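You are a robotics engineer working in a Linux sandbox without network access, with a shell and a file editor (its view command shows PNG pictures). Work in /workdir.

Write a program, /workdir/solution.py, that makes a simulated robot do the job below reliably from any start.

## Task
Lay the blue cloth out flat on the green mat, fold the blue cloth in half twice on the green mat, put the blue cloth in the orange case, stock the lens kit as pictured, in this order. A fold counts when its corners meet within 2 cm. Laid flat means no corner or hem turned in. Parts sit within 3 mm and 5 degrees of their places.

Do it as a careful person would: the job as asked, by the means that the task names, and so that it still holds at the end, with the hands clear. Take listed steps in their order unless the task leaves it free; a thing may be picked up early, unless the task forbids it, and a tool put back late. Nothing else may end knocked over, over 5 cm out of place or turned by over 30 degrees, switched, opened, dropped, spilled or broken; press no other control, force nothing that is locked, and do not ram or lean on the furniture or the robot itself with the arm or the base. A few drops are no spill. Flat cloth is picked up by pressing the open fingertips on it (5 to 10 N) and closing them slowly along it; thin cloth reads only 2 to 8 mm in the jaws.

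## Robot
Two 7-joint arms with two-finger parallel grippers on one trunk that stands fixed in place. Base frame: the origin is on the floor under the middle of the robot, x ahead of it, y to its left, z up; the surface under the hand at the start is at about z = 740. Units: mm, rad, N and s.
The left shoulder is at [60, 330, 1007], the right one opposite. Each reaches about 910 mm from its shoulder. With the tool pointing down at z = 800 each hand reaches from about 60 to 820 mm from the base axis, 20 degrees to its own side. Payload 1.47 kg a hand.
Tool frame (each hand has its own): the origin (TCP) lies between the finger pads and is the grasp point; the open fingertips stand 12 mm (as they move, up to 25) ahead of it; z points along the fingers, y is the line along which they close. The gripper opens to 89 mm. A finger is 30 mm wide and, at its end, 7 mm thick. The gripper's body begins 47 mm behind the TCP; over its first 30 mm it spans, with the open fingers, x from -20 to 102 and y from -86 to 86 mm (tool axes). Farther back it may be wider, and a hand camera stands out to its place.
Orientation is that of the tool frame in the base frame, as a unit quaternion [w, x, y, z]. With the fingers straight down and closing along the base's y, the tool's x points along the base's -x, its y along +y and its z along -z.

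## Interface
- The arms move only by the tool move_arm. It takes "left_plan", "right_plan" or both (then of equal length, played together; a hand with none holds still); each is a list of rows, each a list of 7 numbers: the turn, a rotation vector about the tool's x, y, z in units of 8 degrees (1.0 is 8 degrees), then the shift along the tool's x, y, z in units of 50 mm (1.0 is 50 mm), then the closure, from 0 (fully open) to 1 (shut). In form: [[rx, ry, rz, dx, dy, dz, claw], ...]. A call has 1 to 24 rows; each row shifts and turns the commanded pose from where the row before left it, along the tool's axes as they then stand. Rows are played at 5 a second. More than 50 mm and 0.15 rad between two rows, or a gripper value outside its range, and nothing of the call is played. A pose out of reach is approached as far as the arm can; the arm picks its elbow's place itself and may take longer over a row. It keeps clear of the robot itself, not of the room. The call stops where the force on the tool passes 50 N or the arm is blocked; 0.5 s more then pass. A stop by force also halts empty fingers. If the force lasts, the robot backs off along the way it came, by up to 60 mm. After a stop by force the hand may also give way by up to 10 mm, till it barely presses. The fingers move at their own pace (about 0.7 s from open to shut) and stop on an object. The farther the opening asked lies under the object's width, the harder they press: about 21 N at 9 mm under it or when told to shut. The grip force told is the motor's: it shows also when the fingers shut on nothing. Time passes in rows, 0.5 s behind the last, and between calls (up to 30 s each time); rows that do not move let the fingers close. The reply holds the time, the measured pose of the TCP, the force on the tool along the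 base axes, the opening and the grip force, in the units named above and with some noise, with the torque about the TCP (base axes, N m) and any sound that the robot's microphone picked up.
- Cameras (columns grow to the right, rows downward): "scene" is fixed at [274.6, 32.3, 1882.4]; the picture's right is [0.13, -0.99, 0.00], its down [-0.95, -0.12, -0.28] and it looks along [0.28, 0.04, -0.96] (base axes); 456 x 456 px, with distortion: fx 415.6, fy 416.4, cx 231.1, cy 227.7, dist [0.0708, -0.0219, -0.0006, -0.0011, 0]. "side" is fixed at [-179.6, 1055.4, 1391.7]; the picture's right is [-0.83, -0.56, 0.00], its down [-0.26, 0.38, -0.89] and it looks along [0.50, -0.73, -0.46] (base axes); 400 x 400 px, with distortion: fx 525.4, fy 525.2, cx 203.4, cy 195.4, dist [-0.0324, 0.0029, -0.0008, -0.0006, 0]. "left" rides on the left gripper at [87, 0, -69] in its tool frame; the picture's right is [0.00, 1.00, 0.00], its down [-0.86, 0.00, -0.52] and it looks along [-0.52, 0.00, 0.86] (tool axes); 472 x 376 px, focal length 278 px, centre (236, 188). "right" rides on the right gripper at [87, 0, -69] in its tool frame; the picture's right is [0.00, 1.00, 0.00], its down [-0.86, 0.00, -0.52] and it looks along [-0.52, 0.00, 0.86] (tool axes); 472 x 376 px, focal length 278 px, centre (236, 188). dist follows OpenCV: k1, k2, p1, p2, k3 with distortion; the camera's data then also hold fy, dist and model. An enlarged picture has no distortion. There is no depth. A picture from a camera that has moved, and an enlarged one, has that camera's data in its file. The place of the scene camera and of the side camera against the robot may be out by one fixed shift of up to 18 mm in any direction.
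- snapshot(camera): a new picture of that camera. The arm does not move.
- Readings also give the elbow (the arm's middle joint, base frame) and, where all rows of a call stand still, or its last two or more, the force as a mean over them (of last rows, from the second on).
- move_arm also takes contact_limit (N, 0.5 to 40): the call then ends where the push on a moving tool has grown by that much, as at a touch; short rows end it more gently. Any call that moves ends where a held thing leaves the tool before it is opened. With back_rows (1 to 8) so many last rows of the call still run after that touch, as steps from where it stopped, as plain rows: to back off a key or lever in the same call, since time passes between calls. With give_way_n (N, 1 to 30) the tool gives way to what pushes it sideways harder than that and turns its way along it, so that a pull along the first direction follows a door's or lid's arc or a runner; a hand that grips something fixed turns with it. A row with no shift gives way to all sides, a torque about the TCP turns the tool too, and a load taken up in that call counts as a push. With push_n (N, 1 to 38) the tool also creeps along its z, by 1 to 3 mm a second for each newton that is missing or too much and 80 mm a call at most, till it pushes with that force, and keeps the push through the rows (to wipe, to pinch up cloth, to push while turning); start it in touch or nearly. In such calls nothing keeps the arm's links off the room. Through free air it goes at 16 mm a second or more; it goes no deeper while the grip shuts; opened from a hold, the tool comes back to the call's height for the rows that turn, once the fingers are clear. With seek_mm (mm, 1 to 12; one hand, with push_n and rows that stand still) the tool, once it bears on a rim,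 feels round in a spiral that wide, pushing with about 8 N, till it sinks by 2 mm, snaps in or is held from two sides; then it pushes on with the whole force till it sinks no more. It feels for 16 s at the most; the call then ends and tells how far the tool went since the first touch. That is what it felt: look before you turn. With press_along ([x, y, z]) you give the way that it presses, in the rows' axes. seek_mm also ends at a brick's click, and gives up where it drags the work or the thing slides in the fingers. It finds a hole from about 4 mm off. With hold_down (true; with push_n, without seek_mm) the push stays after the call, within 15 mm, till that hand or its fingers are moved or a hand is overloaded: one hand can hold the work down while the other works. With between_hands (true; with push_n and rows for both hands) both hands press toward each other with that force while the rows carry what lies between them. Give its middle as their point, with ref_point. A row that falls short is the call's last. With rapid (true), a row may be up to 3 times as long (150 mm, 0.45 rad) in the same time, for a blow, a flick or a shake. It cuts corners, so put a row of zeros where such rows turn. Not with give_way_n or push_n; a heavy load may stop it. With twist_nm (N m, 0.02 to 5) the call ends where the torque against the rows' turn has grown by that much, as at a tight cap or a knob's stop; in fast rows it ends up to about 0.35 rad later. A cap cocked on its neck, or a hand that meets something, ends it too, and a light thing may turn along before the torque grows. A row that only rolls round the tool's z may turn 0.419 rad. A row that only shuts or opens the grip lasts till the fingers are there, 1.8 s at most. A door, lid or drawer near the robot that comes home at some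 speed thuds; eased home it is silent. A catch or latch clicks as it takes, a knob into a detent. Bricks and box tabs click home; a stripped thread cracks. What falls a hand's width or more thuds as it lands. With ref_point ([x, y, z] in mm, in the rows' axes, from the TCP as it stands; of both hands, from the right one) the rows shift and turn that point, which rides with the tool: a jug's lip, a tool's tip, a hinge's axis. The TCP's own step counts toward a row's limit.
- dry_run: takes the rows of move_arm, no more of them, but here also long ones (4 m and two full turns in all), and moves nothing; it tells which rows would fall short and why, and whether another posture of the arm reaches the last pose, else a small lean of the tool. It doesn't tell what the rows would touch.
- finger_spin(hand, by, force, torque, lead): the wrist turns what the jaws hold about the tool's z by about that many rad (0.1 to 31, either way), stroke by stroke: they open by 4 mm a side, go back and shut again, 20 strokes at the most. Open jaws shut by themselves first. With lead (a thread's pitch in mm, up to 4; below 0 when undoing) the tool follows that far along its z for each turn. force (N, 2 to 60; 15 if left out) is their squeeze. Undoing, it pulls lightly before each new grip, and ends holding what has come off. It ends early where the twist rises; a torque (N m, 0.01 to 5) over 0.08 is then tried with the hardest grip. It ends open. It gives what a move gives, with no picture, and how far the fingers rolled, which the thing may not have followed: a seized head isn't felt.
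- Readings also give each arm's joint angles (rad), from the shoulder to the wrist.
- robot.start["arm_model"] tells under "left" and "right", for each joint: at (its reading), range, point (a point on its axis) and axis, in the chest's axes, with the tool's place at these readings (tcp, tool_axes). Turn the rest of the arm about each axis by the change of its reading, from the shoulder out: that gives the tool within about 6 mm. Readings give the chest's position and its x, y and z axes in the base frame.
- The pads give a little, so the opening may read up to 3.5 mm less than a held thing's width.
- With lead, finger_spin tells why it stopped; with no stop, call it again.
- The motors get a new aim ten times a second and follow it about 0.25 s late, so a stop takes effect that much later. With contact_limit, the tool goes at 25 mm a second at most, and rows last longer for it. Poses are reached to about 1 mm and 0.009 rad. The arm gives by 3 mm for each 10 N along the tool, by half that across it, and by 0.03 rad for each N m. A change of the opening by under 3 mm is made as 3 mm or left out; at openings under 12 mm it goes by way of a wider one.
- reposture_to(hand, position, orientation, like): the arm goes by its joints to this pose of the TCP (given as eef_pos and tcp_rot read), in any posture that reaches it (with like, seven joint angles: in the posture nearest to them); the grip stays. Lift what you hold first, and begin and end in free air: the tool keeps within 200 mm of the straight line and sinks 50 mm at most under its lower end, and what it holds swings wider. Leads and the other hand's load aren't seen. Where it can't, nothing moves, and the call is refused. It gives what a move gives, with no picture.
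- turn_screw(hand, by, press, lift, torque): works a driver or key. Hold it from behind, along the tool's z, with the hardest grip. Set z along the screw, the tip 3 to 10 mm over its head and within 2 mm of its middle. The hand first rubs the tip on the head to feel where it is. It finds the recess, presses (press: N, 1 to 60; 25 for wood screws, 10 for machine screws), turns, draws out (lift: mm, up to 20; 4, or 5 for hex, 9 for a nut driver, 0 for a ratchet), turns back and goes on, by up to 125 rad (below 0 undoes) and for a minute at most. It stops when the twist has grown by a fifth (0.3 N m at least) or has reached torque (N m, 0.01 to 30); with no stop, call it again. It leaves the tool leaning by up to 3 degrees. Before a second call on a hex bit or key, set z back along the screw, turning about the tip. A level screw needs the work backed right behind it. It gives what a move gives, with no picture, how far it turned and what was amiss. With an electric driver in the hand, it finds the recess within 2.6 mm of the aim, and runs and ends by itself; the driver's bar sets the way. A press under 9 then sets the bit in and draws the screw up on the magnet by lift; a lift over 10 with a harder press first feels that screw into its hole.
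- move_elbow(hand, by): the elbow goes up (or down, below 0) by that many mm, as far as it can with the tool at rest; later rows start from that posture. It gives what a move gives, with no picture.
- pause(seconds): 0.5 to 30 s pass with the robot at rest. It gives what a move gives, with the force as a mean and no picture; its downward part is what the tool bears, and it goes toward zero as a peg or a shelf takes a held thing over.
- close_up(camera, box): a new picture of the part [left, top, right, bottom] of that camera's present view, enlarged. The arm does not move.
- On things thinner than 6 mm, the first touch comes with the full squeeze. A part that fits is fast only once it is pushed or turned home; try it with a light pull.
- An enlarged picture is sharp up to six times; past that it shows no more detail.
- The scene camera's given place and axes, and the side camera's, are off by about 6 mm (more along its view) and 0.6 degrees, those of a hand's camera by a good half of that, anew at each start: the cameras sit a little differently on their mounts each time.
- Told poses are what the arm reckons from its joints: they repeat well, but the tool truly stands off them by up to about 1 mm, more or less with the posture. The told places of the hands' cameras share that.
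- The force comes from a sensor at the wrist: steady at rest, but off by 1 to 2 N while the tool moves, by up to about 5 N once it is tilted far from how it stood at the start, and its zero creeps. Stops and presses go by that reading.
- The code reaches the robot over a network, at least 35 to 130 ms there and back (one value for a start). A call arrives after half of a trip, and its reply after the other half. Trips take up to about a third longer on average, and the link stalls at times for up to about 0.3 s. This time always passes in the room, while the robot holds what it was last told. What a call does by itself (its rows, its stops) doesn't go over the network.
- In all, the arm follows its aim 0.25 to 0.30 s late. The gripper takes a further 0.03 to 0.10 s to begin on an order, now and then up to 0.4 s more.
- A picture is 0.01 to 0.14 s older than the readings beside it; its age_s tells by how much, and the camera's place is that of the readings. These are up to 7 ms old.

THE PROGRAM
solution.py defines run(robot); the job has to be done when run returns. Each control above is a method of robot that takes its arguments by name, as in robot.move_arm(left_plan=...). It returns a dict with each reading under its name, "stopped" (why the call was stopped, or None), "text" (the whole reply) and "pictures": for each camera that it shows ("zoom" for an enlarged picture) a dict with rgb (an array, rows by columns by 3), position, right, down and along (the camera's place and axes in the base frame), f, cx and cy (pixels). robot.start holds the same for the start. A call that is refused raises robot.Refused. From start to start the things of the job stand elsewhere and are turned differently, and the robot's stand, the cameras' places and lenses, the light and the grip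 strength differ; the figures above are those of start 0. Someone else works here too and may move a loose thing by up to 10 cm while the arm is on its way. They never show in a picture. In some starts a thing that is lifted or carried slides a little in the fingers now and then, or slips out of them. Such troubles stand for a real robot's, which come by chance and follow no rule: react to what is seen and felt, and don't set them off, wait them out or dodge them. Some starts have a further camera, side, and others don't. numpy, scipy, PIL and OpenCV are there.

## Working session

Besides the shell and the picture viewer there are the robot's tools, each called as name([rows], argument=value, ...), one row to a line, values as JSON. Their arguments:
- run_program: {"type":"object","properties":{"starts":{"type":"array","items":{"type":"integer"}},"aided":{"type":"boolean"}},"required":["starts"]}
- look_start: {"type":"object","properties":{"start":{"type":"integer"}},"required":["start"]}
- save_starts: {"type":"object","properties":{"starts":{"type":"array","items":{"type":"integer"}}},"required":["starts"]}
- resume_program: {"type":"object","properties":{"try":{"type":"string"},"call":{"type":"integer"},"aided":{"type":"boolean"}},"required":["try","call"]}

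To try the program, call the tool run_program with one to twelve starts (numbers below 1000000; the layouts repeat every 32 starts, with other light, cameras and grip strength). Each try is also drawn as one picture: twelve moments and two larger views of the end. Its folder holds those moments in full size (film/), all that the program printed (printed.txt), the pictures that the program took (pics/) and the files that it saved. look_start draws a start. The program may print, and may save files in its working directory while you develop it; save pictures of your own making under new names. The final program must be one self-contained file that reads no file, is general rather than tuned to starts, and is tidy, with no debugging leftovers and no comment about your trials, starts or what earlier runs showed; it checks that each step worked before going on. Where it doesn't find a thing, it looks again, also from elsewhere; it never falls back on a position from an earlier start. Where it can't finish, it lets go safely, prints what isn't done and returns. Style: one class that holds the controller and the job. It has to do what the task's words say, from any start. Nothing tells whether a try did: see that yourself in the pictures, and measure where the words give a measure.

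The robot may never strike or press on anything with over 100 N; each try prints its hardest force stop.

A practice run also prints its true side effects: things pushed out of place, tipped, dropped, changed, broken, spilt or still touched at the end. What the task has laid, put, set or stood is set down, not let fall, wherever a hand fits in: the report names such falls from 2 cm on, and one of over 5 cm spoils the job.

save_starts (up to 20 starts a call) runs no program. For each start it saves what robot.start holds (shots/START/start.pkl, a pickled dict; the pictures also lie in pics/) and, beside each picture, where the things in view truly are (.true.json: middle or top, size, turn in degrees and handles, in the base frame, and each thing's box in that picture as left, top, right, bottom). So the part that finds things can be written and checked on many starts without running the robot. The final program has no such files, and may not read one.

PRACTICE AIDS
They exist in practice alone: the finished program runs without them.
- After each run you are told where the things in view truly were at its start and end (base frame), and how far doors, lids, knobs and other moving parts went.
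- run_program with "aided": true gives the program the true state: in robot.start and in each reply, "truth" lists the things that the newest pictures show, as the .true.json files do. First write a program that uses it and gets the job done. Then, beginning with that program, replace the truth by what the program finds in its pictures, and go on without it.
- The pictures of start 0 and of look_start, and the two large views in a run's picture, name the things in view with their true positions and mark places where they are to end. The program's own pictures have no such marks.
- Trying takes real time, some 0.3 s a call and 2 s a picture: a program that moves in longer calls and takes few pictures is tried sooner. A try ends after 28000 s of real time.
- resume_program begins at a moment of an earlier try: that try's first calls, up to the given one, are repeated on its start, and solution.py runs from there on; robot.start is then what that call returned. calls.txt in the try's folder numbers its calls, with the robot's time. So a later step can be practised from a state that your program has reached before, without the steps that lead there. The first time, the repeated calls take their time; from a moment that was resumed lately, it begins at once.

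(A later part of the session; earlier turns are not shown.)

```bash
cd /workdir; cat src/f_look.py src/g_parts.py
```

```text
    # ------------------------------------------------------------------------------ looking

    def calibrate(self, hand):
        """Find how a hand's camera sits and how it sees colours."""
        for x, y in ((560, 200), (520, 80), (600, 280), (500, 260)):
            self.move(**{hand: self.way_to(hand, tip_pose((x, SIDE[hand] * y), 230, 0, 45))})
            picture = self.shoot(hand)
            self.cameras[hand] = find_mount(picture), find_green(picture)
            if all(found is not None for found in self.cameras[hand]):
                return self.park(hand)
        raise Trouble(f"the {hand} camera does not show the fingers and the mat")

    def shoot(self, hand, box=None):
        """A picture from a hand's camera, or a part of it enlarged, once the arm has come to rest."""
        self.act("pause", seconds=0.5)
        if box is None:
            return self.act("snapshot", camera=hand)["pictures"][hand]
        return self.act("close_up", camera=hand, box=[int(v) for v in box])["pictures"]["zoom"]

    def picture(self, hand, box=None):
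        return View(self.shoot(hand, box), *self.cameras[hand])

    def zoom(self, hand, point, height):
        """An enlarged picture of a point that high above the table."""
        lens = self.robot.start["pictures"][hand]
        half, size = np.array([75, 60]), np.array(lens["rgb"].shape[1::-1])
        ray = (([*point, TABLE + height] - self.pose(hand)[:3]) @ self.axes(hand) - CAMERA_IN_TOOL) @ CAMERA_AXES
        middle = np.clip(size / 2 + lens["f"] * ray[:2] / ray[2], half, size - half)
        return self.picture(hand, [*(middle - half), *(middle + half)])

    def look_down(self, hand, point, height, yaw):
        """A picture of the table round a point, from above it or from as near as the arm gets."""
        self.opening[hand] = FULL_OPENING
        if self.wound_up(hand):
            self.park(hand)
        back = unit(SHOULDER[hand][:2] - point)
        for retreat in range(0, 400, 20):
            pose = camera_pose(point + retreat * back, height, yaw, 19 + np.degrees(np.arctan2(retreat, height)))
            if reach_margin(hand, pose) > 25:
                break
        self.move(within=80, **{hand: self.way_to(hand, pose)})
        return self.picture(hand, [84, 0, 388, 242])

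    def look_from(self, hand, eye, height, point):
        """A picture of a point of the table, with the hand's camera that high above `eye`."""
        self.opening[hand] = FULL_OPENING
        tilt = 22 + np.degrees(np.arctan2(dist(eye, point), height))
        self.move(**{hand: self.way_to(hand, camera_pose(eye, height, bearing(point - eye), tilt))})
        return self.picture(hand)

    def overview(self, hand, y):
        """A picture of the table's whole depth round that y."""
        self.opening[hand] = FULL_OPENING
        self.move(within=80, **{hand: self.way_to(hand, camera_pose((440, y), 560, 0, 33))})
        return self.picture(hand)

    def search(self, name, find, sure, views=()):
        """Look over the table from one place after another till `find` is sure of a thing."""
        area = (self.front + 200, (self.right_edge + self.left_edge) / 2), (260, (self.left_edge - self.right_edge) / 2 + 80)
        finds, places = [find(view, *area) for view in views], [-230, 20, -520, -110, -370]
        while not finds or max(score for _, score in finds) < sure:
            if not places:
                raise Trouble(f"the {name} is not to be seen")
            finds.append(find(self.overview("right", places.pop(0)), *area))
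        return max(finds, key=lambda found: found[1])[0]

    def search_case(self, views=()):
        self.case = self.search("case", find_case, 1.5, views)

    def search_part(self, part, views=()):
        self.parts[part] = self.search(part.name, lambda view, *area: find_part(view, part, *area), 0.98, views)

    def survey(self):
        """Find the mat, what stands on it, and the cloth."""
        views = [self.overview("left", 330)]
        self.park("left")
        views += [self.overview("right", y) for y in (-60, -400)]
        plans = [view.plan((560, 0), (320, 760), step=2) for view in views]
        plan, green = plans[0], np.any([plan.match(GREEN) > 0.5 for plan in plans], 0)
        mat = next(iter(plan.patches(green, 100000)), None)
        if mat is None:
            raise Trouble("the mat is not to be seen")
        rows, columns = mat[mat.any(1)], mat[:, mat.any(0)]
        self.front, self.right_edge = plan.world([np.median(rows.argmax(1)), np.percentile(columns.argmax(0), 25)])
        self.left_edge = plan.world([0, len(mat) - 1 - np.percentile(columns[::-1].argmax(0), 25)])[1]
        blue = np.any([plan.match(BLUE) > 0.5 for plan in plans], 0)
        taken = cv2.morphologyEx((plan.inside(self.mat(0)) & ~green & ~blue).astype(np.uint8), cv2.MORPH_OPEN, np.ones((31, 31)))
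        self.search_case(views)
        self.obstacles = np.vstack([plan.points(cv2.morphologyEx(taken, cv2.MORPH_GRADIENT, np.ones((2, 2))))[::4],
                                    border(self.case.corners(*CASE_HALF), 20)])
        for part in PARTS:
            self.search_part(part, views)
        return self.see_cloth(views[0], (600, 270), (320, 420))

    def mat(self, margin):
        """The corners of the mat's near part, moved inward by a margin."""
        x, y = (self.front + margin, self.front + 600), (self.right_edge + margin, self.left_edge - margin)
        return np.array([(x[0], y[0]), (x[1], y[0]), (x[1], y[1]), (x[0], y[1])])

    def see_cloth(self, view, middle, half):
        plan = view.plan(middle, half)
        plan.seen &= plan.inside(self.mat(0) + [[-500, 10], [0, 10], [0, 500], [-500, 500]]) | plan.inside(self.case.corners(*CASE_HALF))
        return Cloth(plan)

    # ------------------------------------------------------------------------------ planning

    def choose_work_place(self):
        """Where on the mat the flat cloth is to lie: clear of other things, and in reach of both hands."""
        options = []
        for angle in range(-40, 1, 5):
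            half = CLOTH_SIDE / 2 * np.abs(heading(angle)).sum()
            for x in self.front + half + np.array([25, 50, 75]):
                for y in np.arange(self.left_edge - half - 40, -50, -15):
                    frame = Frame(np.array([x, y]), angle)
                    room = frame.outside(self.obstacles, CLOTH_SIDE / 2, CLOTH_SIDE / 2).min() - 45
                    if room < -30:
                        break
                    lean, reach = self.lean_for("right", angle + 90, frame.at(135, -132), frame.at(-120, -132))
                    reach = min(reach, self.lean_for("left", angle + 90, frame.at(135, 132))[1], 25)
                    score = (reach - 0.1 * lean - 0.15 * abs(angle) + min(room, 0.05 * room, 3) + 0.05 * (x - half)
                             - 0.05 * abs(y - 160) - 0.15 * max(y + 290 - self.left_edge, 0))
                    options.append((score, frame))
        if not options:
            raise Trouble("there is no room for the cloth on the mat")
        return max(options, key=lambda option: option[0])[1]

    def strip_place(self, brink):
        """The middle of the hems of the once folded cloth, which lies so that one corner overhangs the brink."""
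        return Frame(brink.at(-CLOTH_SIDE / 2 * heading(self.SLANT)[1] - self.OVERHANG, 0), self.SLANT)

    def choose_brink(self):
        """The place on the table's front edge at which the cloth is folded."""
        def merit(brink):
            strip, y = self.strip_place(brink), brink.centre[1]
            room = Frame(strip.at(CLOTH_SIDE / 4, 0), strip.angle).outside(self.obstacles, CLOTH_SIDE / 4, CLOTH_SIDE / 2).min()
            return min(room, 30) - 0.1 * abs(y - 85) - 0.2 * max(self.compartment().at(-200, 0)[1] - y, 0)

        return max((Frame(np.array([self.front - 10, y]), 0) for y in np.arange(self.left_edge - 170, 20, -10)), key=merit)

    def compartment(self):
        return Frame(self.case.at(COMPARTMENT, 0), nearest(self.case.angle, -90, 90))

    def course(self, corner):
        """The places and heights through which the fingers tow the folded cloth by a corner into the case."""
        floor = self.compartment()
        goal = Frame(floor.at(-5, 7), np.clip(bearing(floor.centre - corner.at(-150, 0)), floor.angle + 36, floor.angle + 46))
        places = trailing(Frame(corner.at(-self.BITE, 0), corner.angle), Frame(goal.at(-10, 0), goal.angle))
        course = [(place, min(25 + 12 * index, 80)) for index, place in enumerate(places)]
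        return course + [(Frame(goal.at(ahead - self.BITE, 0), goal.angle), height) for ahead, height in ((75, 80), (100, 50), (116, 14))]

    def out_of_the_way(self, points, cloth):
        """How far points lie outside the room that the cloth and the hands on it will take."""
        strip = self.strip_place(self.brink)
        course = self.course(Frame(strip.at(CLOTH_SIDE / 2, 0), strip.angle - 45))
        towed = [Frame(place.at(self.BITE - 106, 0), place.angle + 45).outside(points, 75, 75) - 33 for place, _ in course]
        return np.min([Frame(self.work.at(-170, 165), self.work.angle).outside(points, 400, 400), *towed,
                       Frame(self.brink.at(70, 175), 0).outside(points, 200, 380), gaps(points, cloth.outline) - 130], 0)
    # ------------------------------------------------------------------------------ the parts

    def others(self, part):
        """The rims of the parts other than this one."""
        return np.concatenate([circle(point, 0, other.radius, 12)[:, :2] for other, point in self.parts.items() if other != part])

    def grip_yaw(self, part, point, tilt):
        """The yaw that leaves the fingers most room round a part."""
        rims = np.vstack([self.others(part), border(self.case.corners(*CASE_HALF), 20)])
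        outward = azimuth("right", point)

        def merit(yaw):
            room = Frame(point, yaw).outside(rims, 17 + tilt / 2, part.radius + 26).min()
            reach = reach_margin("right", grip_pose(point, CARRY + part.grip_height, yaw, tilt))
            return min(room, 15) + min(reach, 20) - 0.03 * abs(yaw - outward)

        return max(outward + np.arange(-90, 91, 10), key=merit)

    def hover(self, part, point, yaw, tilt):
        """Bring the right hand to the height at which it carries a part, above a point."""
        pose = grip_pose(point, CARRY + part.grip_height, yaw, tilt)
        self.move(right=[self.raised("right", tip_of(pose)[2] - TABLE), pose])

    def locate(self, part, tilt):
        """Hover over a part and find its exact place; tell the yaw to take it with."""
        for _ in range(5):
            aim = self.parts[part]
            yaw = self.grip_yaw(part, aim, tilt)
            self.opening["right"] = FULL_OPENING
            self.hover(part, aim, yaw, tilt)
            point, score = find_part(self.picture("right"), part, aim, 120)
            if score < (0.6 if dist(point, aim) < 15 else 0.95):
                self.search_part(part)
                continue
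            self.parts[part] = point
            if dist(point, aim) < 15:
                exact = fit_part(self.zoom("right", point, part.height), part, point)
                self.parts[part] = point if exact is None else exact
                return yaw
        raise Trouble(f"the {part.name} is not where it seemed to be")

    def holds(self, part):
        return self.opening["right"] == 0 and -9 < self.width("right") - 2 * part.radius < 3

    def check_part(self, part):
        if not self.holds(part):
            raise Trouble(f"the {part.name} is not in the fingers")

    def pick(self, part, tilt):
        """Take a standing part with the right hand and lift it."""
        yaw = self.locate(part, tilt)
        point = self.parts[part]
        self.opening["right"] = 2 * part.radius + 22
        self.move(step=20, right=grip_pose(point, part.height + 25, yaw, tilt))
        if self.feel("right", grip_pose(point, part.grip_height, yaw, tilt), 4):
            raise Trouble(f"the fingers met something at the {part.name}")
        self.set_jaws(right=0)
        self.check_part(part)
        self.move(step=25, right=lifted(self.pose("right"), CARRY))
        return yaw

    def bring(self, part, point, yaw, tilt):
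        self.move(step=30, right=grip_pose(point, CARRY + part.grip_height, yaw, tilt))
        self.check_part(part)

    def release(self, part):
        """Open the fingers a little and lift them off a part."""
        self.set_jaws(right=2 * part.radius + 14)
        pose = self.pose("right")
        self.move(step=20, right=lifted(pose, max(TABLE + CARRY + part.grip_height - tip_of(pose)[2] - 12, 0)))

    def stand(self, part, point, yaw, tilt):
        """Set the held part down on the mat."""
        self.bring(part, point, yaw, tilt)
        self.move(step=20, right=grip_pose(point, part.grip_height + 30, yaw, tilt))
        self.feel("right", grip_pose(point, part.grip_height - 8, yaw, tilt), 3)
        self.parts[part] = point
        self.release(part)

    def free_spot(self, part, cloth):
        """A place on the mat where a part is in nothing's way."""
        spots = grid(self.mat(0).mean(0) - [150, 0], (120, (self.left_edge - self.right_edge) / 2 - 30), (10, 10))
        spots = spots[[reach_margin("right", grip_pose(spot, CARRY + part.grip_height, 0, 0)) > 20 for spot in spots]]
        rooms = [self.out_of_the_way(spots, cloth), gaps(spots, self.others(part)) - 40, gaps(spots, self.obstacles) - 45,
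                 self.case.outside(spots, *CASE_HALF) - 45, spots[:, 0] - self.front - 25, spots[:, 1] - self.right_edge - 25]
        return spots[np.argmax(np.min(rooms, 0))]

    def make_room(self, cloth):
        """Stand aside the parts that are in the cloth's way."""
        def stand_aside(part):
            tilt = self.lean_for("right", azimuth("right", self.parts[part]), self.parts[part], height=CARRY + part.grip_height)[0]
            self.pick(part, tilt)
            spot = self.free_spot(part, cloth)
            self.stand(part, spot, self.grip_yaw(part, spot, tilt), tilt)

        for part in sorted(PARTS, key=lambda part: self.out_of_the_way(self.parts[part], cloth)):
            if self.out_of_the_way(self.parts[part], cloth) < 0:
                self.persist(f"Moving the {part.name} aside", 4, lambda: stand_aside(part), lambda: self.release(part))
        self.park("right")

    def hole(self, part):
        return self.case.at(HOLE_ROW, part.hole)

    def sight_hole(self, part, yaw, tilt):
        """Bring the held part over its hole and find the hole's exact place; tell the yaw to set it in with."""
        for _ in range(4):
            yaw, hole = nearest(self.case.angle + 90, yaw, 180), self.hole(part)
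            self.bring(part, hole, yaw, tilt)
            exact = fit_hole(self.zoom("right", hole, FOAM_TOP), part, hole)
            if exact is not None:
                self.case = Frame(self.case.centre + exact - hole, self.case.angle)
                return yaw
            self.move(step=30, right=self.raised("right", 280))
            case, score = find_case(self.picture("right"), self.case.centre, 130)
            if score > 1.2:
                self.case = case
        raise Trouble(f"the hole for the {part.name} is not to be seen")

    def sink(self, part, yaw, tilt):
        """Lower the held part into its hole, tapping round that place where it meets the foam.

        A part that has slid in the fingers lands early in the hole too: a tap beside the hole tells which it was.
        """
        rings = [radius * heading(angle) for radius, step in ((0, 360), (1.3, 60), (2.5, 30)) for angle in range(0, 360, step)]
        foam, clear = 0.0, FOAM_TOP + 26
        for offset in [rings[0], 8 * self.case.ahead, *rings]:
            floor = grip_pose(self.hole(part) + offset, CASE_FLOOR + part.grip_height, yaw, tilt)
            self.move(step=15, right=[lifted(self.pose("right"), floor[2] + clear - self.pose("right")[2]), lifted(floor, clear)])
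            self.feel("right", lifted(floor, -4), 2.5, step=4)
            self.check_part(part)
            level = self.pose("right")[2] - floor[2]
            if level < max(foam - 14, 5):
                return
            foam, clear = max(foam, level), max(foam, level) + (5 if foam else 26)
        raise Trouble(f"the {part.name} does not go into its hole")

    def seat(self, part):
        """Take a part and set it into its hole in the foam."""
        hole, height = self.hole(part), CARRY + part.grip_height
        yaw = nearest(self.case.angle + 90, azimuth("right", hole), 180)
        tilt = max(self.lean_for("right", azimuth("right", self.parts[part]), self.parts[part], height=height)[0],
                   self.lean_for("right", yaw, hole, height=height)[0])
        self.pick(part, tilt)
        self.sink(part, self.sight_hole(part, yaw, tilt), tilt)
        self.parts[part] = self.hole(part)
        self.release(part)
        self.check_seat(part)

    def check_seat(self, part):
        view = self.zoom("right", self.hole(part), CASE_FLOOR + part.height)
        point, score = find_part(view, part, self.hole(part), 20, CASE_FLOOR)
        if score < 0.5 or dist(point, self.hole(part)) > 4.5:
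            raise Trouble(f"the {part.name} does not sit in its hole")

    def stock(self):
        for part in PARTS:
            self.persist(f"Stocking the {part.name}", 4, lambda: self.seat(part), lambda: self.release(part))
        self.park("right")

    def persist(self, step, tries, attempt, tidy):
        """Try a step till it works, tidying up after each try that does not."""
        for _ in range(tries):
            try:
                return attempt()
            except Trouble as trouble:
                self.tell(f"{step}: {trouble}.")
                tidy()
        raise Trouble(f"{step} did not work")
```

```bash
cd /workdir; cat src/b_cloth.py src/i_fold.py
```

```text
# ---------------------------------------------------------------------------------- the cloth

@dataclass
class Corner:
    """A sharp turn of the cloth's outline, with the two straight runs that leave it."""
    point: np.ndarray
    edges: np.ndarray
    lengths: np.ndarray
    angle: float
    blunt: float
    clean: float

    @property
    def inward(self):
        return unit(self.edges.sum(0))

    @property
    def doubt(self):
        """Near zero for a true corner that lies flat and free."""
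        return (max(abs(self.angle - 92) - 4, 0) / 12 + max(self.blunt - 2.5, 0) / 2
                + max(55 - self.lengths.min(), 0) / 25 + max(65 - self.clean, 0) / 25)


class Cloth:
    """The blue cloth as it shows on a map of the table."""

    def __init__(self, plan):
        self.plan = plan
        r, g, b = np.moveaxis(cv2.GaussianBlur(plan.rgb.astype(np.float32), (0, 0), 0.8 / plan.step) + 2, -1, 0)
        blueness = (b - g) / (b + g)
        blue = (blueness > 0.07) & ((b - r) / (b + r) > 0.15) & plan.seen
        count, labels, stats, _ = cv2.connectedComponentsWithStats(blue.astype(np.uint8))
        if count < 2 or stats[1:, 4].max() * plan.step ** 2 < 1500:
            raise Trouble("the cloth is not in view")
        body = (labels == 1 + np.argmax(stats[1:, 4])).astype(np.uint8)
        contour = max(cv2.findContours(body, cv2.RETR_EXTERNAL, cv2.CHAIN_APPROX_NONE)[0], key=len)
        self.mask = cv2.drawContours(np.zeros_like(body), [contour], -1, 1, -1)
        self.area = float(self.mask.sum()) * plan.step ** 2
        self.centre = plan.world(np.argwhere(self.mask).mean(0)[::-1])
        self.cut_off = bool((cv2.dilate(self.mask, np.ones((5, 5), np.uint8), borderValue=0).astype(bool)
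                             & ~np.pad(plan.seen[1:-1, 1:-1], 1)).any())
        self.outline = self._resample(plan.world(contour[:, 0]))
        self.creases = self._creases(np.log(b), np.log(r))
        self.corners = sorted(self._corners(), key=lambda corner: corner.doubt)

    @staticmethod
    def _resample(points):
        """The outline anticlockwise, one point to the millimetre."""
        points = gaussian_filter1d(points, 1.0, axis=0, mode="wrap")
        if cv2.contourArea(points.astype(np.float32), True) < 0:
            points = points[::-1]
        closed = np.vstack([points, points[:1]])
        run = np.r_[0, np.cumsum(np.linalg.norm(np.diff(closed, axis=0), axis=1))]
        return np.column_stack([np.interp(np.arange(run[-1]), run, closed[:, i]) for i in (0, 1)])

    def _creases(self, *channels):
        """Where shading or a hem shows that the cloth is not one smooth layer."""
        step = self.plan.step
        inner = (cv2.distanceTransform(self.mask, cv2.DIST_L2, 3) * step > 3.5).astype(np.float32)

        def blur(layer, sigma):
            weight = cv2.GaussianBlur(inner, (0, 0), sigma / step)
            return cv2.GaussianBlur(layer * inner, (0, 0), sigma / step) / np.maximum(weight, 1e-3)

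        blue, red = channels
        shade = np.abs(blur(blue, 1.8) - blur(blue, 9.0)) / 0.055
        sheen = np.abs(blur(red - blue, 1.8) - blur(red - blue, 9.0)) / 0.09
        return (np.maximum(shade, sheen) > 1) & (inner > 0)

    def _straight_run(self, index, way):
        """The line along which the outline leaves a point, and how far it keeps to it."""
        points = self.outline[(index + way * np.arange(330)) % len(self.outline)]
        length = 22
        while True:
            part = points[4:length]
            middle = part.mean(0)
            along = np.linalg.svd(part - middle, full_matrices=False)[2][0]
            along *= np.sign(along @ (part[-1] - part[0]))
            ahead = points[length:length + 6]
            if len(ahead) < 6 or np.abs((ahead - middle) @ perp(along)).max() > 2.0 + length / 100:
                return middle, along, length
            length += 4

    def _corners(self):
        line, span = self.outline, 12
        back, ahead = np.roll(line, span, 0) - line, np.roll(line, -span, 0) - line
        turn = np.degrees(np.arctan2(ahead[:, 0] * back[:, 1] - ahead[:, 1] * back[:, 0], (back * ahead).sum(1))) % 360
        sharpest = np.min([np.roll(turn, k) for k in range(-span, span + 1)], 0)
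        creases = self.plan.world(np.argwhere(self.creases)[:, ::-1])
        for index in np.flatnonzero((turn == sharpest) & (turn < 135)):
            (p, a, length_a), (q, b, length_b) = self._straight_run(index, 1), self._straight_run(index, -1)
            angle = np.degrees(np.arccos(np.clip(a @ b, -1, 1)))
            if not 30 < angle < 150:
                continue
            point = p + a * np.linalg.solve(np.column_stack([a, -b]), q - p)[0]
            radii = np.sort(np.linalg.norm(creases - point, axis=1))
            enough = int(25 / self.plan.step ** 2)
            clean = radii[enough] if len(radii) > enough else CLOTH_SIDE
            blunt = np.linalg.norm(line - point, axis=1).min()
            if blunt > 8:
                point = line[index]
            yield Corner(point, np.array([a, b]), np.array([length_a, length_b], float), angle, blunt, clean)

    def along_outline(self, point, length=0):
        """The outline's point at that distance round from `point`, and the inward normal there."""
        line = self.outline
        index = np.argmin(np.linalg.norm(line - point, axis=1)) + int(length)
        return line[index % len(line)], perp(unit(line[(index + 12) % len(line)] - line[(index - 12) % len(line)]))

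    def inner_points(self):
        """Points all over the cloth, and how far each lies inside its outline."""
        points = self.plan.points(self.mask)[::7]
        return points, self.plan.sample(cv2.distanceTransform(self.mask, cv2.DIST_L2, 5), points) * self.plan.step

    def box(self):
        """The corners, anticlockwise, of the smallest rectangle round the cloth."""
        corners = cv2.boxPoints(cv2.minAreaRect(self.outline.astype(np.float32))).astype(float)
        return corners if cv2.contourArea(corners.astype(np.float32), True) > 0 else corners[::-1]

    def frame(self, angle):
        """The middle of the cloth's box, facing along the side that is nearest to that angle."""
        box = self.box()
        return Frame(box.mean(0), nearest(bearing(box[1] - box[0]), angle, 90))

    def farthest(self, direction):
        return self.outline[np.argmax(self.outline @ direction)]

    def edge(self, frame, axis, sign, across):
        """Where the outline crosses an axis of a frame on one side, that far off the axis."""
        local = frame.local(self.outline)
        reach = sign * local[np.abs(local[:, 1 - axis] - across) < 14, axis]
        if len(reach) < 10:
            raise Trouble("the cloth does not lie where it did")
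        return sign * float(np.median(reach[reach > reach.max() - 10]))

    def side_corners(self, square, side):
        """For each hand, the corner at its end of the near or the far side."""
        return {hand: self.farthest(side * square.ahead + left * square.left) for hand, left in SIDE.items()}

    def flat_corners(self, angle):
        """Where the four corners of the spread cloth lie, and where they belong in the flat square that fits it best."""
        half, rough = HEM_LENGTH / 2, self.frame(angle)
        x, y, angle = least_squares(lambda place: Frame(place[:2], place[2]).outside(self.outline[::6], half, half),
                                    [*rough.centre, rough.angle], loss="cauchy", f_scale=2).x
        square = Frame(np.array([x, y]), angle).corners(half, half)
        return np.array([self.farthest(corner - [x, y]) for corner in square]), square

    def breadth(self, tip, outward):
        """How broad the cloth is just behind a tip: about 20 at a sharp corner, and more at one that is turned in."""
        behind, across = Frame(tip, bearing(outward)).local(self.outline).T
        return float(np.ptp(across[behind > -8]))

    def is_spread(self):
        return self.area > 0.73 * CLOTH_SIDE ** 2

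    def free_hem(self, angle, side):
        """For each hand its end of a whole straight hem along the near or far side; None if none shows there.

        A cloth that is folded into a triangle shows hems too, but they are doubled and slant by half a right angle.
        """
        hems, most_slant = [], np.interp(self.area / CLOTH_SIDE ** 2, [0.38, 0.42, 0.49, 0.51], [0, 27, 27, 43])
        for turn in (0, -18, 18, -35, 35):
            ends = self.side_corners(Frame(self.centre, angle + turn), side)
            length, slant = dist(*ends.values()), abs(nearest(bearing(ends["left"] - ends["right"]) - 90 - angle, 0))
            if 185 < length < 315 and slant < most_slant and gaps(np.linspace(*ends.values()), self.outline).max() < 28:
                hems.append((length - slant, ends))
        return max(hems, key=lambda hem: hem[0])[1] if hems else None

    def dents(self, square):
        """Where the outline stays well inside its square, worst first: the point, the inward direction and the lack."""
        rim, dents = border(square, 30), []
        lacks = gaps(rim, self.outline)
        for index in np.argsort(-lacks):
            edge, inward = self.along_outline(rim[index])
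            if lacks[index] > 6.5 and all(dist(edge, other) > 70 for other, _, _ in dents):
                dents.append((edge, inward, lacks[index]))
        return dents

    def is_flat(self, leeway):
        """Whether the cloth fills its whole square, with no corner or hem turned in."""
        tips, square = self.flat_corners(0)
        return (not self.cut_off and np.linalg.norm(tips - square, axis=1).max() < 6 + leeway
                and gaps(border(square, 30), self.outline).max() < 5.5 + leeway)

    def is_folded(self, folds):
        """Whether the cloth fills the rectangle, and no more, that it has when folded once or twice."""
        box = self.box()
        sides = np.sort([dist(box[0], box[1]), dist(box[1], box[2])])
        least, most, gap = {1: ((138, 285), (160, 312), 20), 2: ((135, 135), (170, 170), 40)}[folds]
        return not self.cut_off and (least < sides).all() and (sides < most).all() and gaps(border(box, 30), self.outline).max() < gap

    # ------------------------------------------------------------------------------ folding

    def toe_pose(self, ahead, side, height):
        """The pose at the brink for the open right hand, leaning toward the table, with its lower fingertip at that place."""
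        forward, up = self.TOE_SPAN / 2 * heading(self.TOE_LEAN)
        return rolled_pose(self.brink.at(ahead + forward, side), height + up, 0, self.TOE_LEAN, -90)

    def feel_brink(self):
        """Find the table's front edge with a fingertip."""
        side = 15 - CLOTH_SIDE / 2
        self.opening["right"] = self.TOE_SPAN
        self.park("left")
        self.move(step=30, right=self.way_to("right", self.toe_pose(-35, side, -26)))
        goal = self.toe_pose(20, side, -26)
        if not self.feel("right", goal, 2.5, step=4):
            raise Trouble("the fingertip did not meet the table's edge")
        self.brink = Frame(self.brink.at(18 + self.pose("right")[0] - goal[0], 0), 0)
        self.move(step=30, right=[self.toe_pose(-25, side, height) for height in (-26, 130)])

    def clamp_overhang(self, side):
        """Slip the right hand's lower finger under the cloth that overhangs the brink, and shut the upper one on it."""
        self.opening["right"] = self.TOE_SPAN
        self.move(right=self.way_to("right", self.toe_pose(-35, side, 10)))
        self.move(step=10, right=[self.toe_pose(ahead, side, -30) for ahead in (-35, -2)])
        self.move(step=5, right=[self.toe_pose(-2, side, -5), self.toe_pose(1, side, 3)])
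        rows = []
        for opening in np.linspace(self.TOE_SPAN, 0, 11)[1:]:
            self.opening["right"] = opening
            rows.append(self.row("right", shift=(0, self.TOE_SPAN / 20, 0)))
        self.play({"right": rows + [self.row("right")] * 3})
        self.note("clamp", 10 * self.width("right"))
        if self.width("right") < self.BOTH_HEMS:
            self.opening["right"] = self.TOE_SPAN
            self.move(step=10, right=[self.toe_pose(1, side, 3), self.toe_pose(-45, side, -8)])
            raise Trouble("the fingers did not get both corners")

    def scoop(self, hand, edge, inward, depth, tilt=0):
        """Take an edge of the cloth: one finger presses that far inside it, and the other sweeps the edge up to it."""
        span = depth + 10
        yaw = nearest(bearing(inward) + 90, 0, 180)
        pose = tip_pose(edge + (depth - span / 2) * inward, 0, yaw, tilt, 4 * np.sign(heading(yaw + 90) @ inward))
        self.pinch(span, 25, span / 2 * inward, **{hand: pose})

    def fold_once(self, cloth):
        """Lift the flat cloth by its middle line, and lay it down with one end of its hems over the table's edge."""
        square, sides, poses = cloth.frame(self.work.angle), {hand: 128 * left for hand, left in SIDE.items()}, {}
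        self.opening.update({hand: FULL_OPENING for hand in HANDS})
        self.move(**{hand: self.way_to(hand, self.reaching(hand, square.at(0, side), 150, square.angle + 90))
                     for hand, side in sides.items()})
        for hand, side in sides.items():
            below = self.cloth_below(hand)
            far, near = (below.edge(square, 0, sign, side - 8 * SIDE[hand]) for sign in (FAR, NEAR))
            hem = below.edge(square, 1, SIDE[hand], 0)
            if abs(far + near) > 30 or abs(hem - side) > 40:
                raise Trouble("the cloth does not lie where it did")
            middle = (far + near) / 2 if abs(far - near - CLOTH_SIDE) < 8 else 0
            poses[hand] = self.reaching(hand, square.at(middle, hem - 22 * SIDE[hand]), 0, square.angle + 90)
        self.pinch(**poses)
        sides = {hand: left * dist(*map(tip_of, poses.values())) / 2 for hand, left in SIDE.items()}
        self.move(step=20, **{hand: self.raised(hand, 150) for hand in HANDS})
        self.carry(self.brink, sides, [(-25, 160, 0), (-25, 75, 0)], 25)
        self.carry(self.strip_place(self.brink), sides, [(60, 70, 20), (102, 52, 30), (134, 18, 32)], 15)
        self.cloth_place = self.brink.at(80, 0)
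        self.slip_off(*HANDS)

    def measure_strip(self, cloth):
        """The middle of the once folded cloth's crease, and how far its ends lie from there."""
        rough = cloth.frame(self.SLANT)
        self.move(left=self.way_to("left", tip_pose(rough.at(50, 0), 150, rough.angle)))
        below = self.cloth_below("left")
        crease = [rough.at(below.edge(rough, 0, FAR, side), side) for side in (-90, 90)]
        strip = Frame(np.mean(crease, 0), bearing(crease[1] - crease[0]) - 90)
        right, left = (below.edge(strip, 1, sign, -100) for sign in (-1, 1))
        if abs(left - right - CLOTH_SIDE) > 14 or dist(strip.at(-CLOTH_SIDE / 4, 0), rough.centre) > 25:
            raise Trouble("the cloth does not lie where it did")
        strip = Frame(strip.at(0, (left + right) / 2), strip.angle)
        return strip, (right - left) / 2, below.edge(strip, 1, -1, -25)

    def fold_again(self, cloth):
        """Take the folded cloth's right end by both its corners, and turn it over onto the left end."""
        strip, hem_end, crease_end = self.measure_strip(cloth)
        overhang, side = self.brink.local(strip.at(-CLOTH_SIDE / 2, hem_end))
        self.note(strip, hem_end, crease_end, overhang)
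        if not -42 < overhang < -13:
            raise Trouble("the corner does not lie just over the table's edge")
        self.move(left=self.way_to("left", self.reaching("left", strip.at(30, -60), 190, strip.angle)))
        self.clamp_overhang(side + 9)
        tilt = self.lean_for("left", strip.angle, strip.at(-20, crease_end), strip.at(-20, -crease_end))[0]
        self.scoop("left", strip.at(-20, crease_end), strip.left, 30, tilt)
        corner, crease = strip.local(self.brink.at(1, side + 9)), np.array([-20, crease_end + 30])
        facing = next((facing for facing in (strip.angle, 0, 10) if reach_margin(
            "right", rolled_pose(strip.at(*corner * [1, -1]), 14, facing, self.TOE_LEAN, 90)) > 20), 20)
        # The share of the way, the height, the right wrist's roll and the left hand's lean. The top half is laid
        # a little toward the hems, because towing draws it back.
        stations = [(0.02, 25, -75, 0), (0.16, 65, -40, 0), (0.32, 90, -15, 5), (0.5, 100, 0, 10),
                    (0.68, 85, 20, 20), (0.85, 55, 55, 28), (0.97, 28, 80, 30), (1.012, 14, 90, 30)]
        self.move(step=15,
                  right=[rolled_pose(strip.at(*corner * [1, 1 - 2 * share] - [4.5 * share, 0]), height, share * facing, self.TOE_LEAN, turn)
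                         for share, height, turn, _ in stations],
                  left=[tip_pose(strip.at(*crease * [1, 1 - 2 * share]), height, strip.angle, tilt, -lean)
                        for share, height, _, lean in stations])
        self.check_hold(*HANDS)
        self.cloth_place, self.spine_side = strip.at(-CLOTH_SIDE / 4, CLOTH_SIDE / 4), strip.angle - 90
        self.slip_off(*HANDS)

    def put_in_case(self, cloth):
        """Tow the folded cloth by its closed corner over the case's rim and down into its compartment.

        Pulled along that diagonal, all four layers trail alike and their corners stay together.
        """
        piece = cloth.frame(self.spine_side)

        def poses(corner, tilt):
            return [tip_pose(place.centre, height, place.angle + 90, tilt) for place, height in self.course(corner)]

        corner = Frame(piece.at(CLOTH_SIDE / 4, CLOTH_SIDE / 4), piece.angle + 45)
        tilt = next((tilt for tilt in range(0, 40, 4) if min(reach_margin("right", pose) for pose in poses(corner, tilt)) > 25), 40)
        self.park("left")
        self.move(right=self.way_to("right", tip_pose(piece.at(20, 20), 130, corner.angle + 90, tilt)))
        below = self.cloth_below("right")
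        if dist(below.frame(piece.angle).centre, piece.centre) > 15:
            raise Trouble("the cloth does not lie where it did")
        corner = Frame(piece.at(below.edge(piece, 0, FAR, 40), below.edge(piece, 1, 1, 40)), corner.angle)
        self.scoop("right", corner.centre, -corner.ahead, self.BITE, tilt)
        self.move(step=16, right=poses(corner, tilt)[1:])
        self.check_hold("right")
        self.cloth_place = self.compartment().centre
        self.slip_off("right")

    def lies_on_mat(self, cloth):
        x, y = cloth.outline.T
        return x.min() > self.front + 3 and y.max() < self.left_edge - 3 and self.case.outside(cloth.outline, *CASE_HALF).min() > 0

    def lies_in_case(self, cloth):
        return self.compartment().outside(cloth.outline, 106, 106).max() < 0

    def pack_cloth(self):
        """Look at the cloth and take it one step further, till it lies folded in the case."""
        folds, setbacks, done = 0, 0, []
        for _ in range(90):
            cloth = self.look_at_cloth()
            if folds and not cloth.is_folded(folds):
                folds = int(folds == 2 and cloth.is_folded(1))
            if folds == 2 and self.lies_in_case(cloth):
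                return
            if setbacks > 1:
                folds, done = 0, ["stuck"]
            if folds == 2 and self.case.outside(cloth.outline, *CASE_HALF).min() < 0:
                folds = 0
            try:
                if folds == 2:
                    self.put_in_case(cloth)
                elif folds == 1:
                    folds = 2
                    self.fold_again(cloth)
                elif cloth.is_flat(min(done.count("smoothed"), 5)) and self.lies_on_mat(cloth) and setbacks < 2:
                    folds, done = 1, []
                    self.fold_once(cloth)
                else:
                    go = self.open_cloth(cloth, done)
                    done = [] if go == "gathered" else done + [go]
                setbacks = 0
            except Trouble as trouble:
                self.tell(f"Handling the cloth: {trouble}.")
                setbacks += 1
            self.put_cloth_down()
        raise Trouble("the cloth did not get folded and into the case")

    # ------------------------------------------------------------------------------ the whole job

    def prepare(self):
        """Get to know the cameras and the table, and clear the room that the cloth needs."""
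        for hand in HANDS:
            self.take_easy_posture(hand)
        for hand in HANDS:
            self.calibrate(hand)
        cloth = self.survey()
        self.cloth_place, self.work, self.brink = cloth.centre, self.choose_work_place(), self.choose_brink()
        self.make_room(cloth)
        self.feel_brink()

    def run(self):
        self.prepare()
        self.pack_cloth()
        self.stock()
```

```bash
cd /workdir; cat src/h_cloth.py
```

```text
    # ------------------------------------------------------------------------------ holding cloth

    def look_at_cloth(self):
        """The whole cloth as seen from above. It is sought first where it was left."""
        places = [self.cloth_place, self.work.centre, self.case.centre, self.work.at(0, 250), self.case.centre - [200, 0]]
        for _ in range(7):
            place = places.pop(0)
            hand, other = HANDS if place[1] > max(self.case.centre[1] + 110, -150) else HANDS[::-1]
            self.park(other)
            try:
                cloth = self.see_cloth(self.look_down(hand, place, 580, self.work.angle), place, 330)
            except Trouble:
                places.append(place)
                continue
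            self.cloth_place = cloth.box().mean(0)
            if not cloth.cut_off or dist(place, self.cloth_place) < 20:
                return cloth
            places.insert(0, self.cloth_place)
        raise Trouble("the cloth is not to be seen")

    def cloth_below(self, hand):
        """The cloth as a hovering hand sees it round its fingertips."""
        return self.see_cloth(self.picture(hand), tip_of(self.pose(hand)), 220)

    def holds_cloth(self, hand):
        return 0.7 < self.width(hand) < 30 and self.opening[hand] == 0

    def check_hold(self, *hands):
        for hand in hands:
            if not self.holds_cloth(hand):
                raise Trouble(f"the {hand} hand does not hold the cloth")

    def touch_down(self, clear, poses):
        """Bring the fingertips down at these poses till they touch, from that height on gently."""
        self.move(**{hand: self.way_to(hand, lifted(pose, clear)) for hand, pose in poses.items()})
        for hand, pose in poses.items():
            if not self.feel(hand, lifted(pose, -14), 2.5):
                raise Trouble("the fingers did not meet the table")

    def pinch(self, span=PINCH_SPAN, clear=20.0, drift=(0, 0), **poses):
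        """Press the open fingertips on the cloth at these poses and gather it between them, drifting meanwhile."""
        self.opening.update({hand: span for hand in poses})
        self.touch_down(clear, poses)
        for _ in range(3):
            if max(tip_of(self.pose(hand))[2] for hand in poses) > TABLE + 5:
                self.play({hand: [self.row(hand)] * 3 for hand in poses}, push_n=7)
        rows = {hand: [self.row(hand)] * 2 for hand in poses}
        for opening in np.linspace(span, 0, 10)[1:]:
            for hand in poses:
                self.opening[hand] = opening
                rows[hand].append(self.row(hand, shift=[*drift, 0] @ self.axes(hand) / 9))
        self.play({hand: rows[hand] + [self.row(hand)] * 2 for hand in poses}, push_n=7)
        for _ in range(2):
            if max(map(self.width, poses)) > 14:
                self.play({hand: [self.row(hand)] * 3 for hand in poses}, push_n=7)
        self.move(step=15, **{hand: self.raised(hand, 25) for hand in poses})
        self.check_hold(*poses)

    def can_pinch(self, point):
        """Whether the fingers have level ground round a point: on the mat, or on the floor of the case."""
        return point[0] > self.front + 28 and (self.case.outside(point, *CASE_HALF) > 38 or self.compartment().outside(point, 58, 58) < 0)

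    def least_tilts(self, span):
        """How much the hands have to lean apart with their fingertips that far from each other."""
        return {hand: tilt * (span < self.CLOSE) for hand, tilt in self.LEAN_APART.items()}

    def edge_pose(self, hand, point, along, inward, least_tilt, span=PINCH_SPAN):
        """The pose for a pinch that makes a tuck along the hem, just beyond a point of it."""
        point = point + 18 * along + (self.HEM + span / 2) * inward
        yaw = nearest(bearing(along), self.work.angle + 90, 180)
        tilt, margin = self.lean_for(hand, yaw, point)
        if margin < 8 or not self.can_pinch(point):
            raise Trouble(f"the hem is out of the {hand} hand's reach")
        return tip_pose(point, 0, yaw, max(tilt, least_tilt, key=abs))

    def carry(self, frame, sides, stations, step):
        """Take the hands abreast through stations (ahead, height, roll) of a place."""
        def poses(hand, tilt):
            return [tip_pose(frame.at(ahead, sides[hand]), height, frame.angle + 90, tilt, roll) for ahead, height, roll in stations]

        tilts = self.least_tilts(sides["left"] - sides["right"])
        tilts["right"] = max(np.arange(np.clip(self.pose("right")[4], tilts["right"], 40), 41, 2),
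                             key=lambda tilt: min(20, *(reach_margin("right", pose) for pose in poses("right", tilt))))
        self.move(step=step, **{hand: [within_reach(hand, pose) for pose in poses(hand, tilts[hand])] for hand in HANDS})
        self.check_hold(*sides)

    def hang(self, stations):
        """Lift the cloth by both hands and draw it taut between them; tell where they then are."""
        right, span = -122, dist(*(tip_of(self.pose(hand)) for hand in HANDS))
        self.carry(self.work, {"right": right, "left": right + max(span - 30, 175)}, stations, 30)
        pose = self.pose("left")
        pose[:2] += (right + 400 - self.work.local(tip_of(pose))[1]) * self.work.left
        self.feel("left", pose, 2.5)
        self.check_hold(*HANDS)
        return {"right": right, "left": self.work.local(tip_of(self.pose("left")))[1] - 5}

    def shake(self):
        """Flap the hanging cloth, so that what clings to it falls free."""
        swings = [35, 35, -35, -35, 35, 35, -35, -35, 0, 0, 0]
        self.play({hand: [self.row(hand, shift=[*swing * self.work.ahead, 0] @ self.axes(hand)) for swing in swings] for hand in HANDS})
        self.check_hold(*HANDS)

    def lay_away(self):
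        """Hang the cloth and lay it down away from the robot, so that its free edge lies near."""
        sides = self.hang([(-90, 300, 0), (-245, 300, 0)])
        self.note("span", sides["left"] - sides["right"], self.width("left"), self.width("right"))
        self.shake()
        self.carry(self.work, sides, [(-245, 280, 0), (-100, 210, 0), (115, 25, 0)], 25)
        self.free_side = NEAR

    def lay_toward(self):
        """Hang the cloth and lay it down toward the robot, so that its free edge lies far."""
        sides = self.hang([(-40, 280, -15), (130, 280, -35)])
        self.carry(self.work, sides, [(130, 255, -35), (40, 215, -35), (-110, 70, -20), (-160, 35, 0)], 20)
        self.free_side = FAR

    def slide(self, strokes_by_hand, back=0):
        """Press the shut fingertips on the cloth and slide its top layer, first that far the other way.

        A stroke is a point, a shift and a yaw.
        """
        points = [point for point, _, _ in strokes_by_hand.values()]
        tilts = self.least_tilts(dist(*points) if len(points) > 1 else np.inf)
        poses = {hand: tip_pose(point, 0, yaw, max(self.lean_for(hand, yaw, point, point + shift)[0], tilts[hand], key=abs))
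                 for hand, (point, shift, yaw) in strokes_by_hand.items()}
        self.opening.update({hand: 0 for hand in poses})
        self.touch_down(25, poses)
        rows = {hand: [self.row(hand)] * 2 for hand in poses}
        for share in (-1, 1) if back else (1,):
            legs = {hand: share * back * unit(shift) + max(share, 0) * shift for hand, (_, shift, _) in strokes_by_hand.items()}
            steps = int(max(map(np.linalg.norm, legs.values())) / 9) + 2
            for hand, leg in legs.items():
                rows[hand] += [self.row(hand, shift=[*leg / steps, 0] @ self.axes(hand))] * steps + [self.row(hand)]
        self.play(rows, push_n=3)
        self.move(**{hand: self.raised(hand, 130) for hand in poses})

    def drag(self, cloth, side):
        """Slide the spread cloth by two corners; this pulls out ridges and tucks behind them."""
        work = self.work
        length = np.clip(CLOTH_SIDE / 2 - np.max(work.local(cloth.outline)[:, 0] * side), 65, 140)
        outwards = {hand: side * work.ahead + left * work.left for hand, left in SIDE.items()}
        points = {hand: cloth.farthest(outward) - 20 * outward for hand, outward in outwards.items()}
        if side == NEAR:
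            length = min(length, min(point[0] for point in points.values()) - self.front - 28)
        if length > 25:
            self.slide({hand: (points[hand], length * (side * work.ahead + 0.04 * left * work.left), work.angle + 90)
                        for hand, left in SIDE.items()})

    def widen(self, ends):
        """Slide the two ends of the free hem apart; this pulls out the pleats that cross it."""
        along, lack = unit(ends["left"] - ends["right"]), HEM_LENGTH - dist(*ends.values())
        self.slide({hand: (ends[hand] - 16 * left * along + 16 * self.free_side * perp(along), share * lack * left * along, self.work.angle + 90)
                    for (hand, left), share in zip(SIDE.items(), (0.6, 0.5))})

    def stretch(self, tips, square):
        """Slide the corner that lies worst, and the one opposite, out to where they belong."""
        worst = np.argmax(np.linalg.norm(square - tips, axis=1))
        pair, strokes_by_hand = sorted([worst, (worst + 2) % 4], key=lambda index: -square[index] @ self.work.left), {}
        for hand, index in zip(HANDS, pair):
            outward = unit(square[index] - square.mean(0))
            yaw = nearest(bearing(outward) + 90, azimuth(hand, tips[index]), 180)
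            strokes_by_hand[hand] = tips[index] - 16 * outward, square[index] - tips[index] + 3 * outward, yaw
        self.slide(strokes_by_hand)

    def unroll(self, edge, inward, lack):
        """Rub the spread cloth in from a point of its edge and out again. What was curled under there stays behind."""
        hand, other = HANDS if self.work.local(edge)[1] > -20 else HANDS[::-1]
        self.park(other)
        self.note("unroll", lack)
        yaw = nearest(bearing(inward) + 90, azimuth(hand, edge), 180)
        self.slide({hand: (edge + 9 * inward, -(3 + lack / 2) * inward, yaw)}, back=min(25 + lack, 55))

    def smooth(self, cloth):
        """Pull a corner out that lacks cloth; where that did not help or does not fit, unroll the edge."""
        tips, square = cloth.flat_corners(self.work.angle)
        tip, corner = max(zip(tips, square), key=lambda pair: dist(*pair))
        dents, stretched, self.stretched = cloth.dents(square), self.stretched, None
        sharp = dist(tip, corner) < 9 or cloth.breadth(tip, unit(corner - square.mean(0))) < 33
        if not dents or dist(tip, corner) > 5 and sharp and (stretched is None or dist(stretched, corner) > 60):
            self.stretched = corner
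            return self.stretch(tips, square)
        for dent in dents[:2]:
            self.unroll(*dent)

    def slip_off(self, *hands):
        """Open the leaning fingers a little and draw them back off the cloth."""
        self.set_jaws(**{hand: 24 for hand in hands})
        self.move(step=15, **{hand: self.pose(hand) - [*45 * self.axes(hand)[:, 2], 0, 0, 0] for hand in hands})

    def put_cloth_down(self):
        """Lay whatever the hands hold of the cloth on the mat, let go, and lift the hands clear."""
        work, holding = self.work, [hand for hand in HANDS if self.holds_cloth(hand)]
        crowded = self.state.get("stopped") or "other arm" in self.state.get("text", "")
        if any(tip_of(self.pose(hand))[2] > TABLE + 45 for hand in holding):
            hand, other = HANDS if "left" in holding else HANDS[::-1]
            self.set_jaws(**{other: FULL_OPENING})
            self.step_aside(other)
            self.park(other)
            stations = [(-130, 400), (-110, 280), (70, 20)]
            self.move(step=30, **{hand: [self.raised(hand, 350)] + [self.reaching(hand, work.at(ahead, 0), height, work.angle + 45)
                                                                    for ahead, height in stations]})
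            self.cloth_place, holding = work.centre, [hand]
        if holding:
            self.set_jaws(**{hand: self.PINCH_SPAN + 15 for hand in holding})
        if crowded:
            self.step_aside("right")
        low = [hand for hand in HANDS if tip_of(self.pose(hand))[2] < TABLE + 120]
        if low:
            self.move(**{hand: self.raised(hand, 130) for hand in low})
        self.opening.update({hand: FULL_OPENING for hand in HANDS})

    # ------------------------------------------------------------------------------ laying flat

    def take_anywhere(self, hand, cloth):
        """Lift the cloth, by its likeliest corner if the hand can get at that."""
        grips = [(corner.doubt, corner.point + np.clip(corner.clean - 18, 34, 46) * corner.inward, corner.inward)
                 for corner in cloth.corners]
        grips += [(20 + depth / 10, point + depth * inward, inward)
                  for depth in (30, 60) for point, inward in map(cloth.along_outline, cloth.outline[::45])]
        for doubt, point, inward in sorted(grips, key=lambda grip: grip[0] + self.chance.uniform(0, 1)):
            yaw = nearest(bearing(inward) + 90, azimuth(hand, point) + 30 * SIDE[hand], 180)
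            tilt, margin = self.lean_for(hand, yaw, point)
            if margin > 10 and self.can_pinch(point):
                self.note("doubt", doubt)
                self.pinch(clear=60, **{hand: tip_pose(point, 0, yaw, tilt)})
                return self.move(step=35, **{hand: self.raised(hand, 110)})
        raise Trouble("the cloth is out of reach")

    def draw_out(self, cloth):
        """Hang the cloth from the left hand and lay it out in a line. What hung lowest, a corner, trails last."""
        work = self.work
        self.park("right")
        self.take_anywhere("left", cloth)
        stations = [(-80, -40, 310, 0), (-120, -175, 435, 0), (-115, -165, 400, 0), (60, 235, 25, -10)]
        way = [within_reach("left", tip_pose(work.at(ahead, side), height, work.angle + 60, tilt))
               for ahead, side, height, tilt in stations]
        self.move(step=35, left=way[:2])
        self.check_hold("left")
        self.move(step=25, left=way[2:])
        self.check_hold("left")

    def take_tail(self, cloth, tip):
        """Pinch the drawn out cloth with the right hand, close to its trailing tip."""
        points, depths = cloth.inner_points()
        away, yaw = np.linalg.norm(points - tip, axis=1), self.work.angle + 66
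        for point in points[np.argsort(away + 9 * np.maximum(away - 34, 0) - 4 * np.minimum(depths, 25))[:200]]:
            tilt, margin = self.lean_for("right", yaw, point) if self.can_pinch(point) else (0, 0)
            if margin > 10:
                return self.pinch(clear=35, right=tip_pose(point, 0, yaw, max(tilt, 22)))
        raise Trouble("the cloth is out of reach")

    def unfurl(self, cloth):
        """Take what hangs lowest with one hand after the other, till they hold neighbouring corners and the cloth falls open."""
        work = self.work
        self.draw_out(cloth)
        held = tip_of(self.pose("left"))[:2]
        cloth = self.see_cloth(self.look_from("right", work.at(-90, -110), 360, work.at(-50, -10)), work.at(-40, 0), 250)
        tip = max(cloth.outline, key=lambda point: dist(point, held))
        self.note("length", dist(tip, held), self.width("left"))
        if dist(tip, held) < 240:
            self.cloth_place = (tip + held) / 2
            return
        self.take_tail(cloth, tip)
        for regrips_left in (1, 0):
            self.lay_away()
            self.set_jaws(left=self.PINCH_SPAN + 15)
            cloth = self.see_cloth(self.look_down("left", work.at(-20, 40), 520, work.angle), work.centre, 300)
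            self.note("area", cloth.area / 900)
            held, tip = tip_of(self.pose("right"))[:2], cloth.farthest(0.2 * work.left - work.ahead)
            if (cloth.is_spread() or cloth.free_hem(work.angle, NEAR) or not regrips_left
                    or self.width("right") > self.BUNCHED or not 205 < dist(tip, held) < 310):
                return
            along = unit(held - tip)
            self.note("P", 0)
            self.pinch(44, 30, left=self.edge_pose("left", tip, along, perp(along), 0, 44))

    def lay_anew(self, ends):
        """Take the cloth by the ends of its free edge and lay it down from the other side."""
        side = self.free_side
        along, tilts = unit(ends["left"] - ends["right"]), self.least_tilts(dist(*ends.values()) - 36)
        self.pinch(**{hand: self.edge_pose(hand, ends[hand], -left * along, side * perp(along), tilts[hand])
                      for hand, left in SIDE.items()})
        (self.lay_toward if side == NEAR else self.lay_away)()
        self.opening.update({hand: FULL_OPENING for hand in HANDS})
        self.move(step=10, **{hand: within_reach(hand, self.pose(hand) + [*(30 * side * self.work.ahead), 0, 0, 0, 0]) for hand in HANDS})

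    def open_cloth(self, cloth, done):
        """One go at opening the cloth further. `done` names the goes since it was last gathered up; tell this one's name."""
        work, last = self.work, done[-1] if done else None
        self.cloth_place = work.centre
        ends = cloth.free_hem(work.angle, self.free_side)
        if self.case.outside(cloth.centre, *CASE_HALF) < 20:
            self.park("left")
            self.take_anywhere("right", cloth)
            return "gathered"
        if last == "stuck" or done.count("laid") > 3 or not (ends or cloth.is_spread()):
            self.unfurl(cloth)
            return "gathered"
        if cloth.is_spread() and (last == "laid" or cloth.outline[:, 0].min() < self.front + 5):
            self.drag(cloth, self.free_side if last == "laid" else FAR)
            return "dragged"
        if (cloth.area > 0.8 * CLOTH_SIDE ** 2 and done[-7:] != ["smoothed"] * 7
                and dist(cloth.centre, work.centre) < 90 and self.lies_on_mat(cloth)):
            self.smooth(cloth)
            return "smoothed"
        if ends and dist(*ends.values()) < 262 and last != "widened" and all(map(self.can_pinch, ends.values())):
            self.widen(ends)
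            return "widened"
        self.lay_anew(ends or cloth.side_corners(cloth.frame(work.angle), self.free_side))
        return "laid"
```

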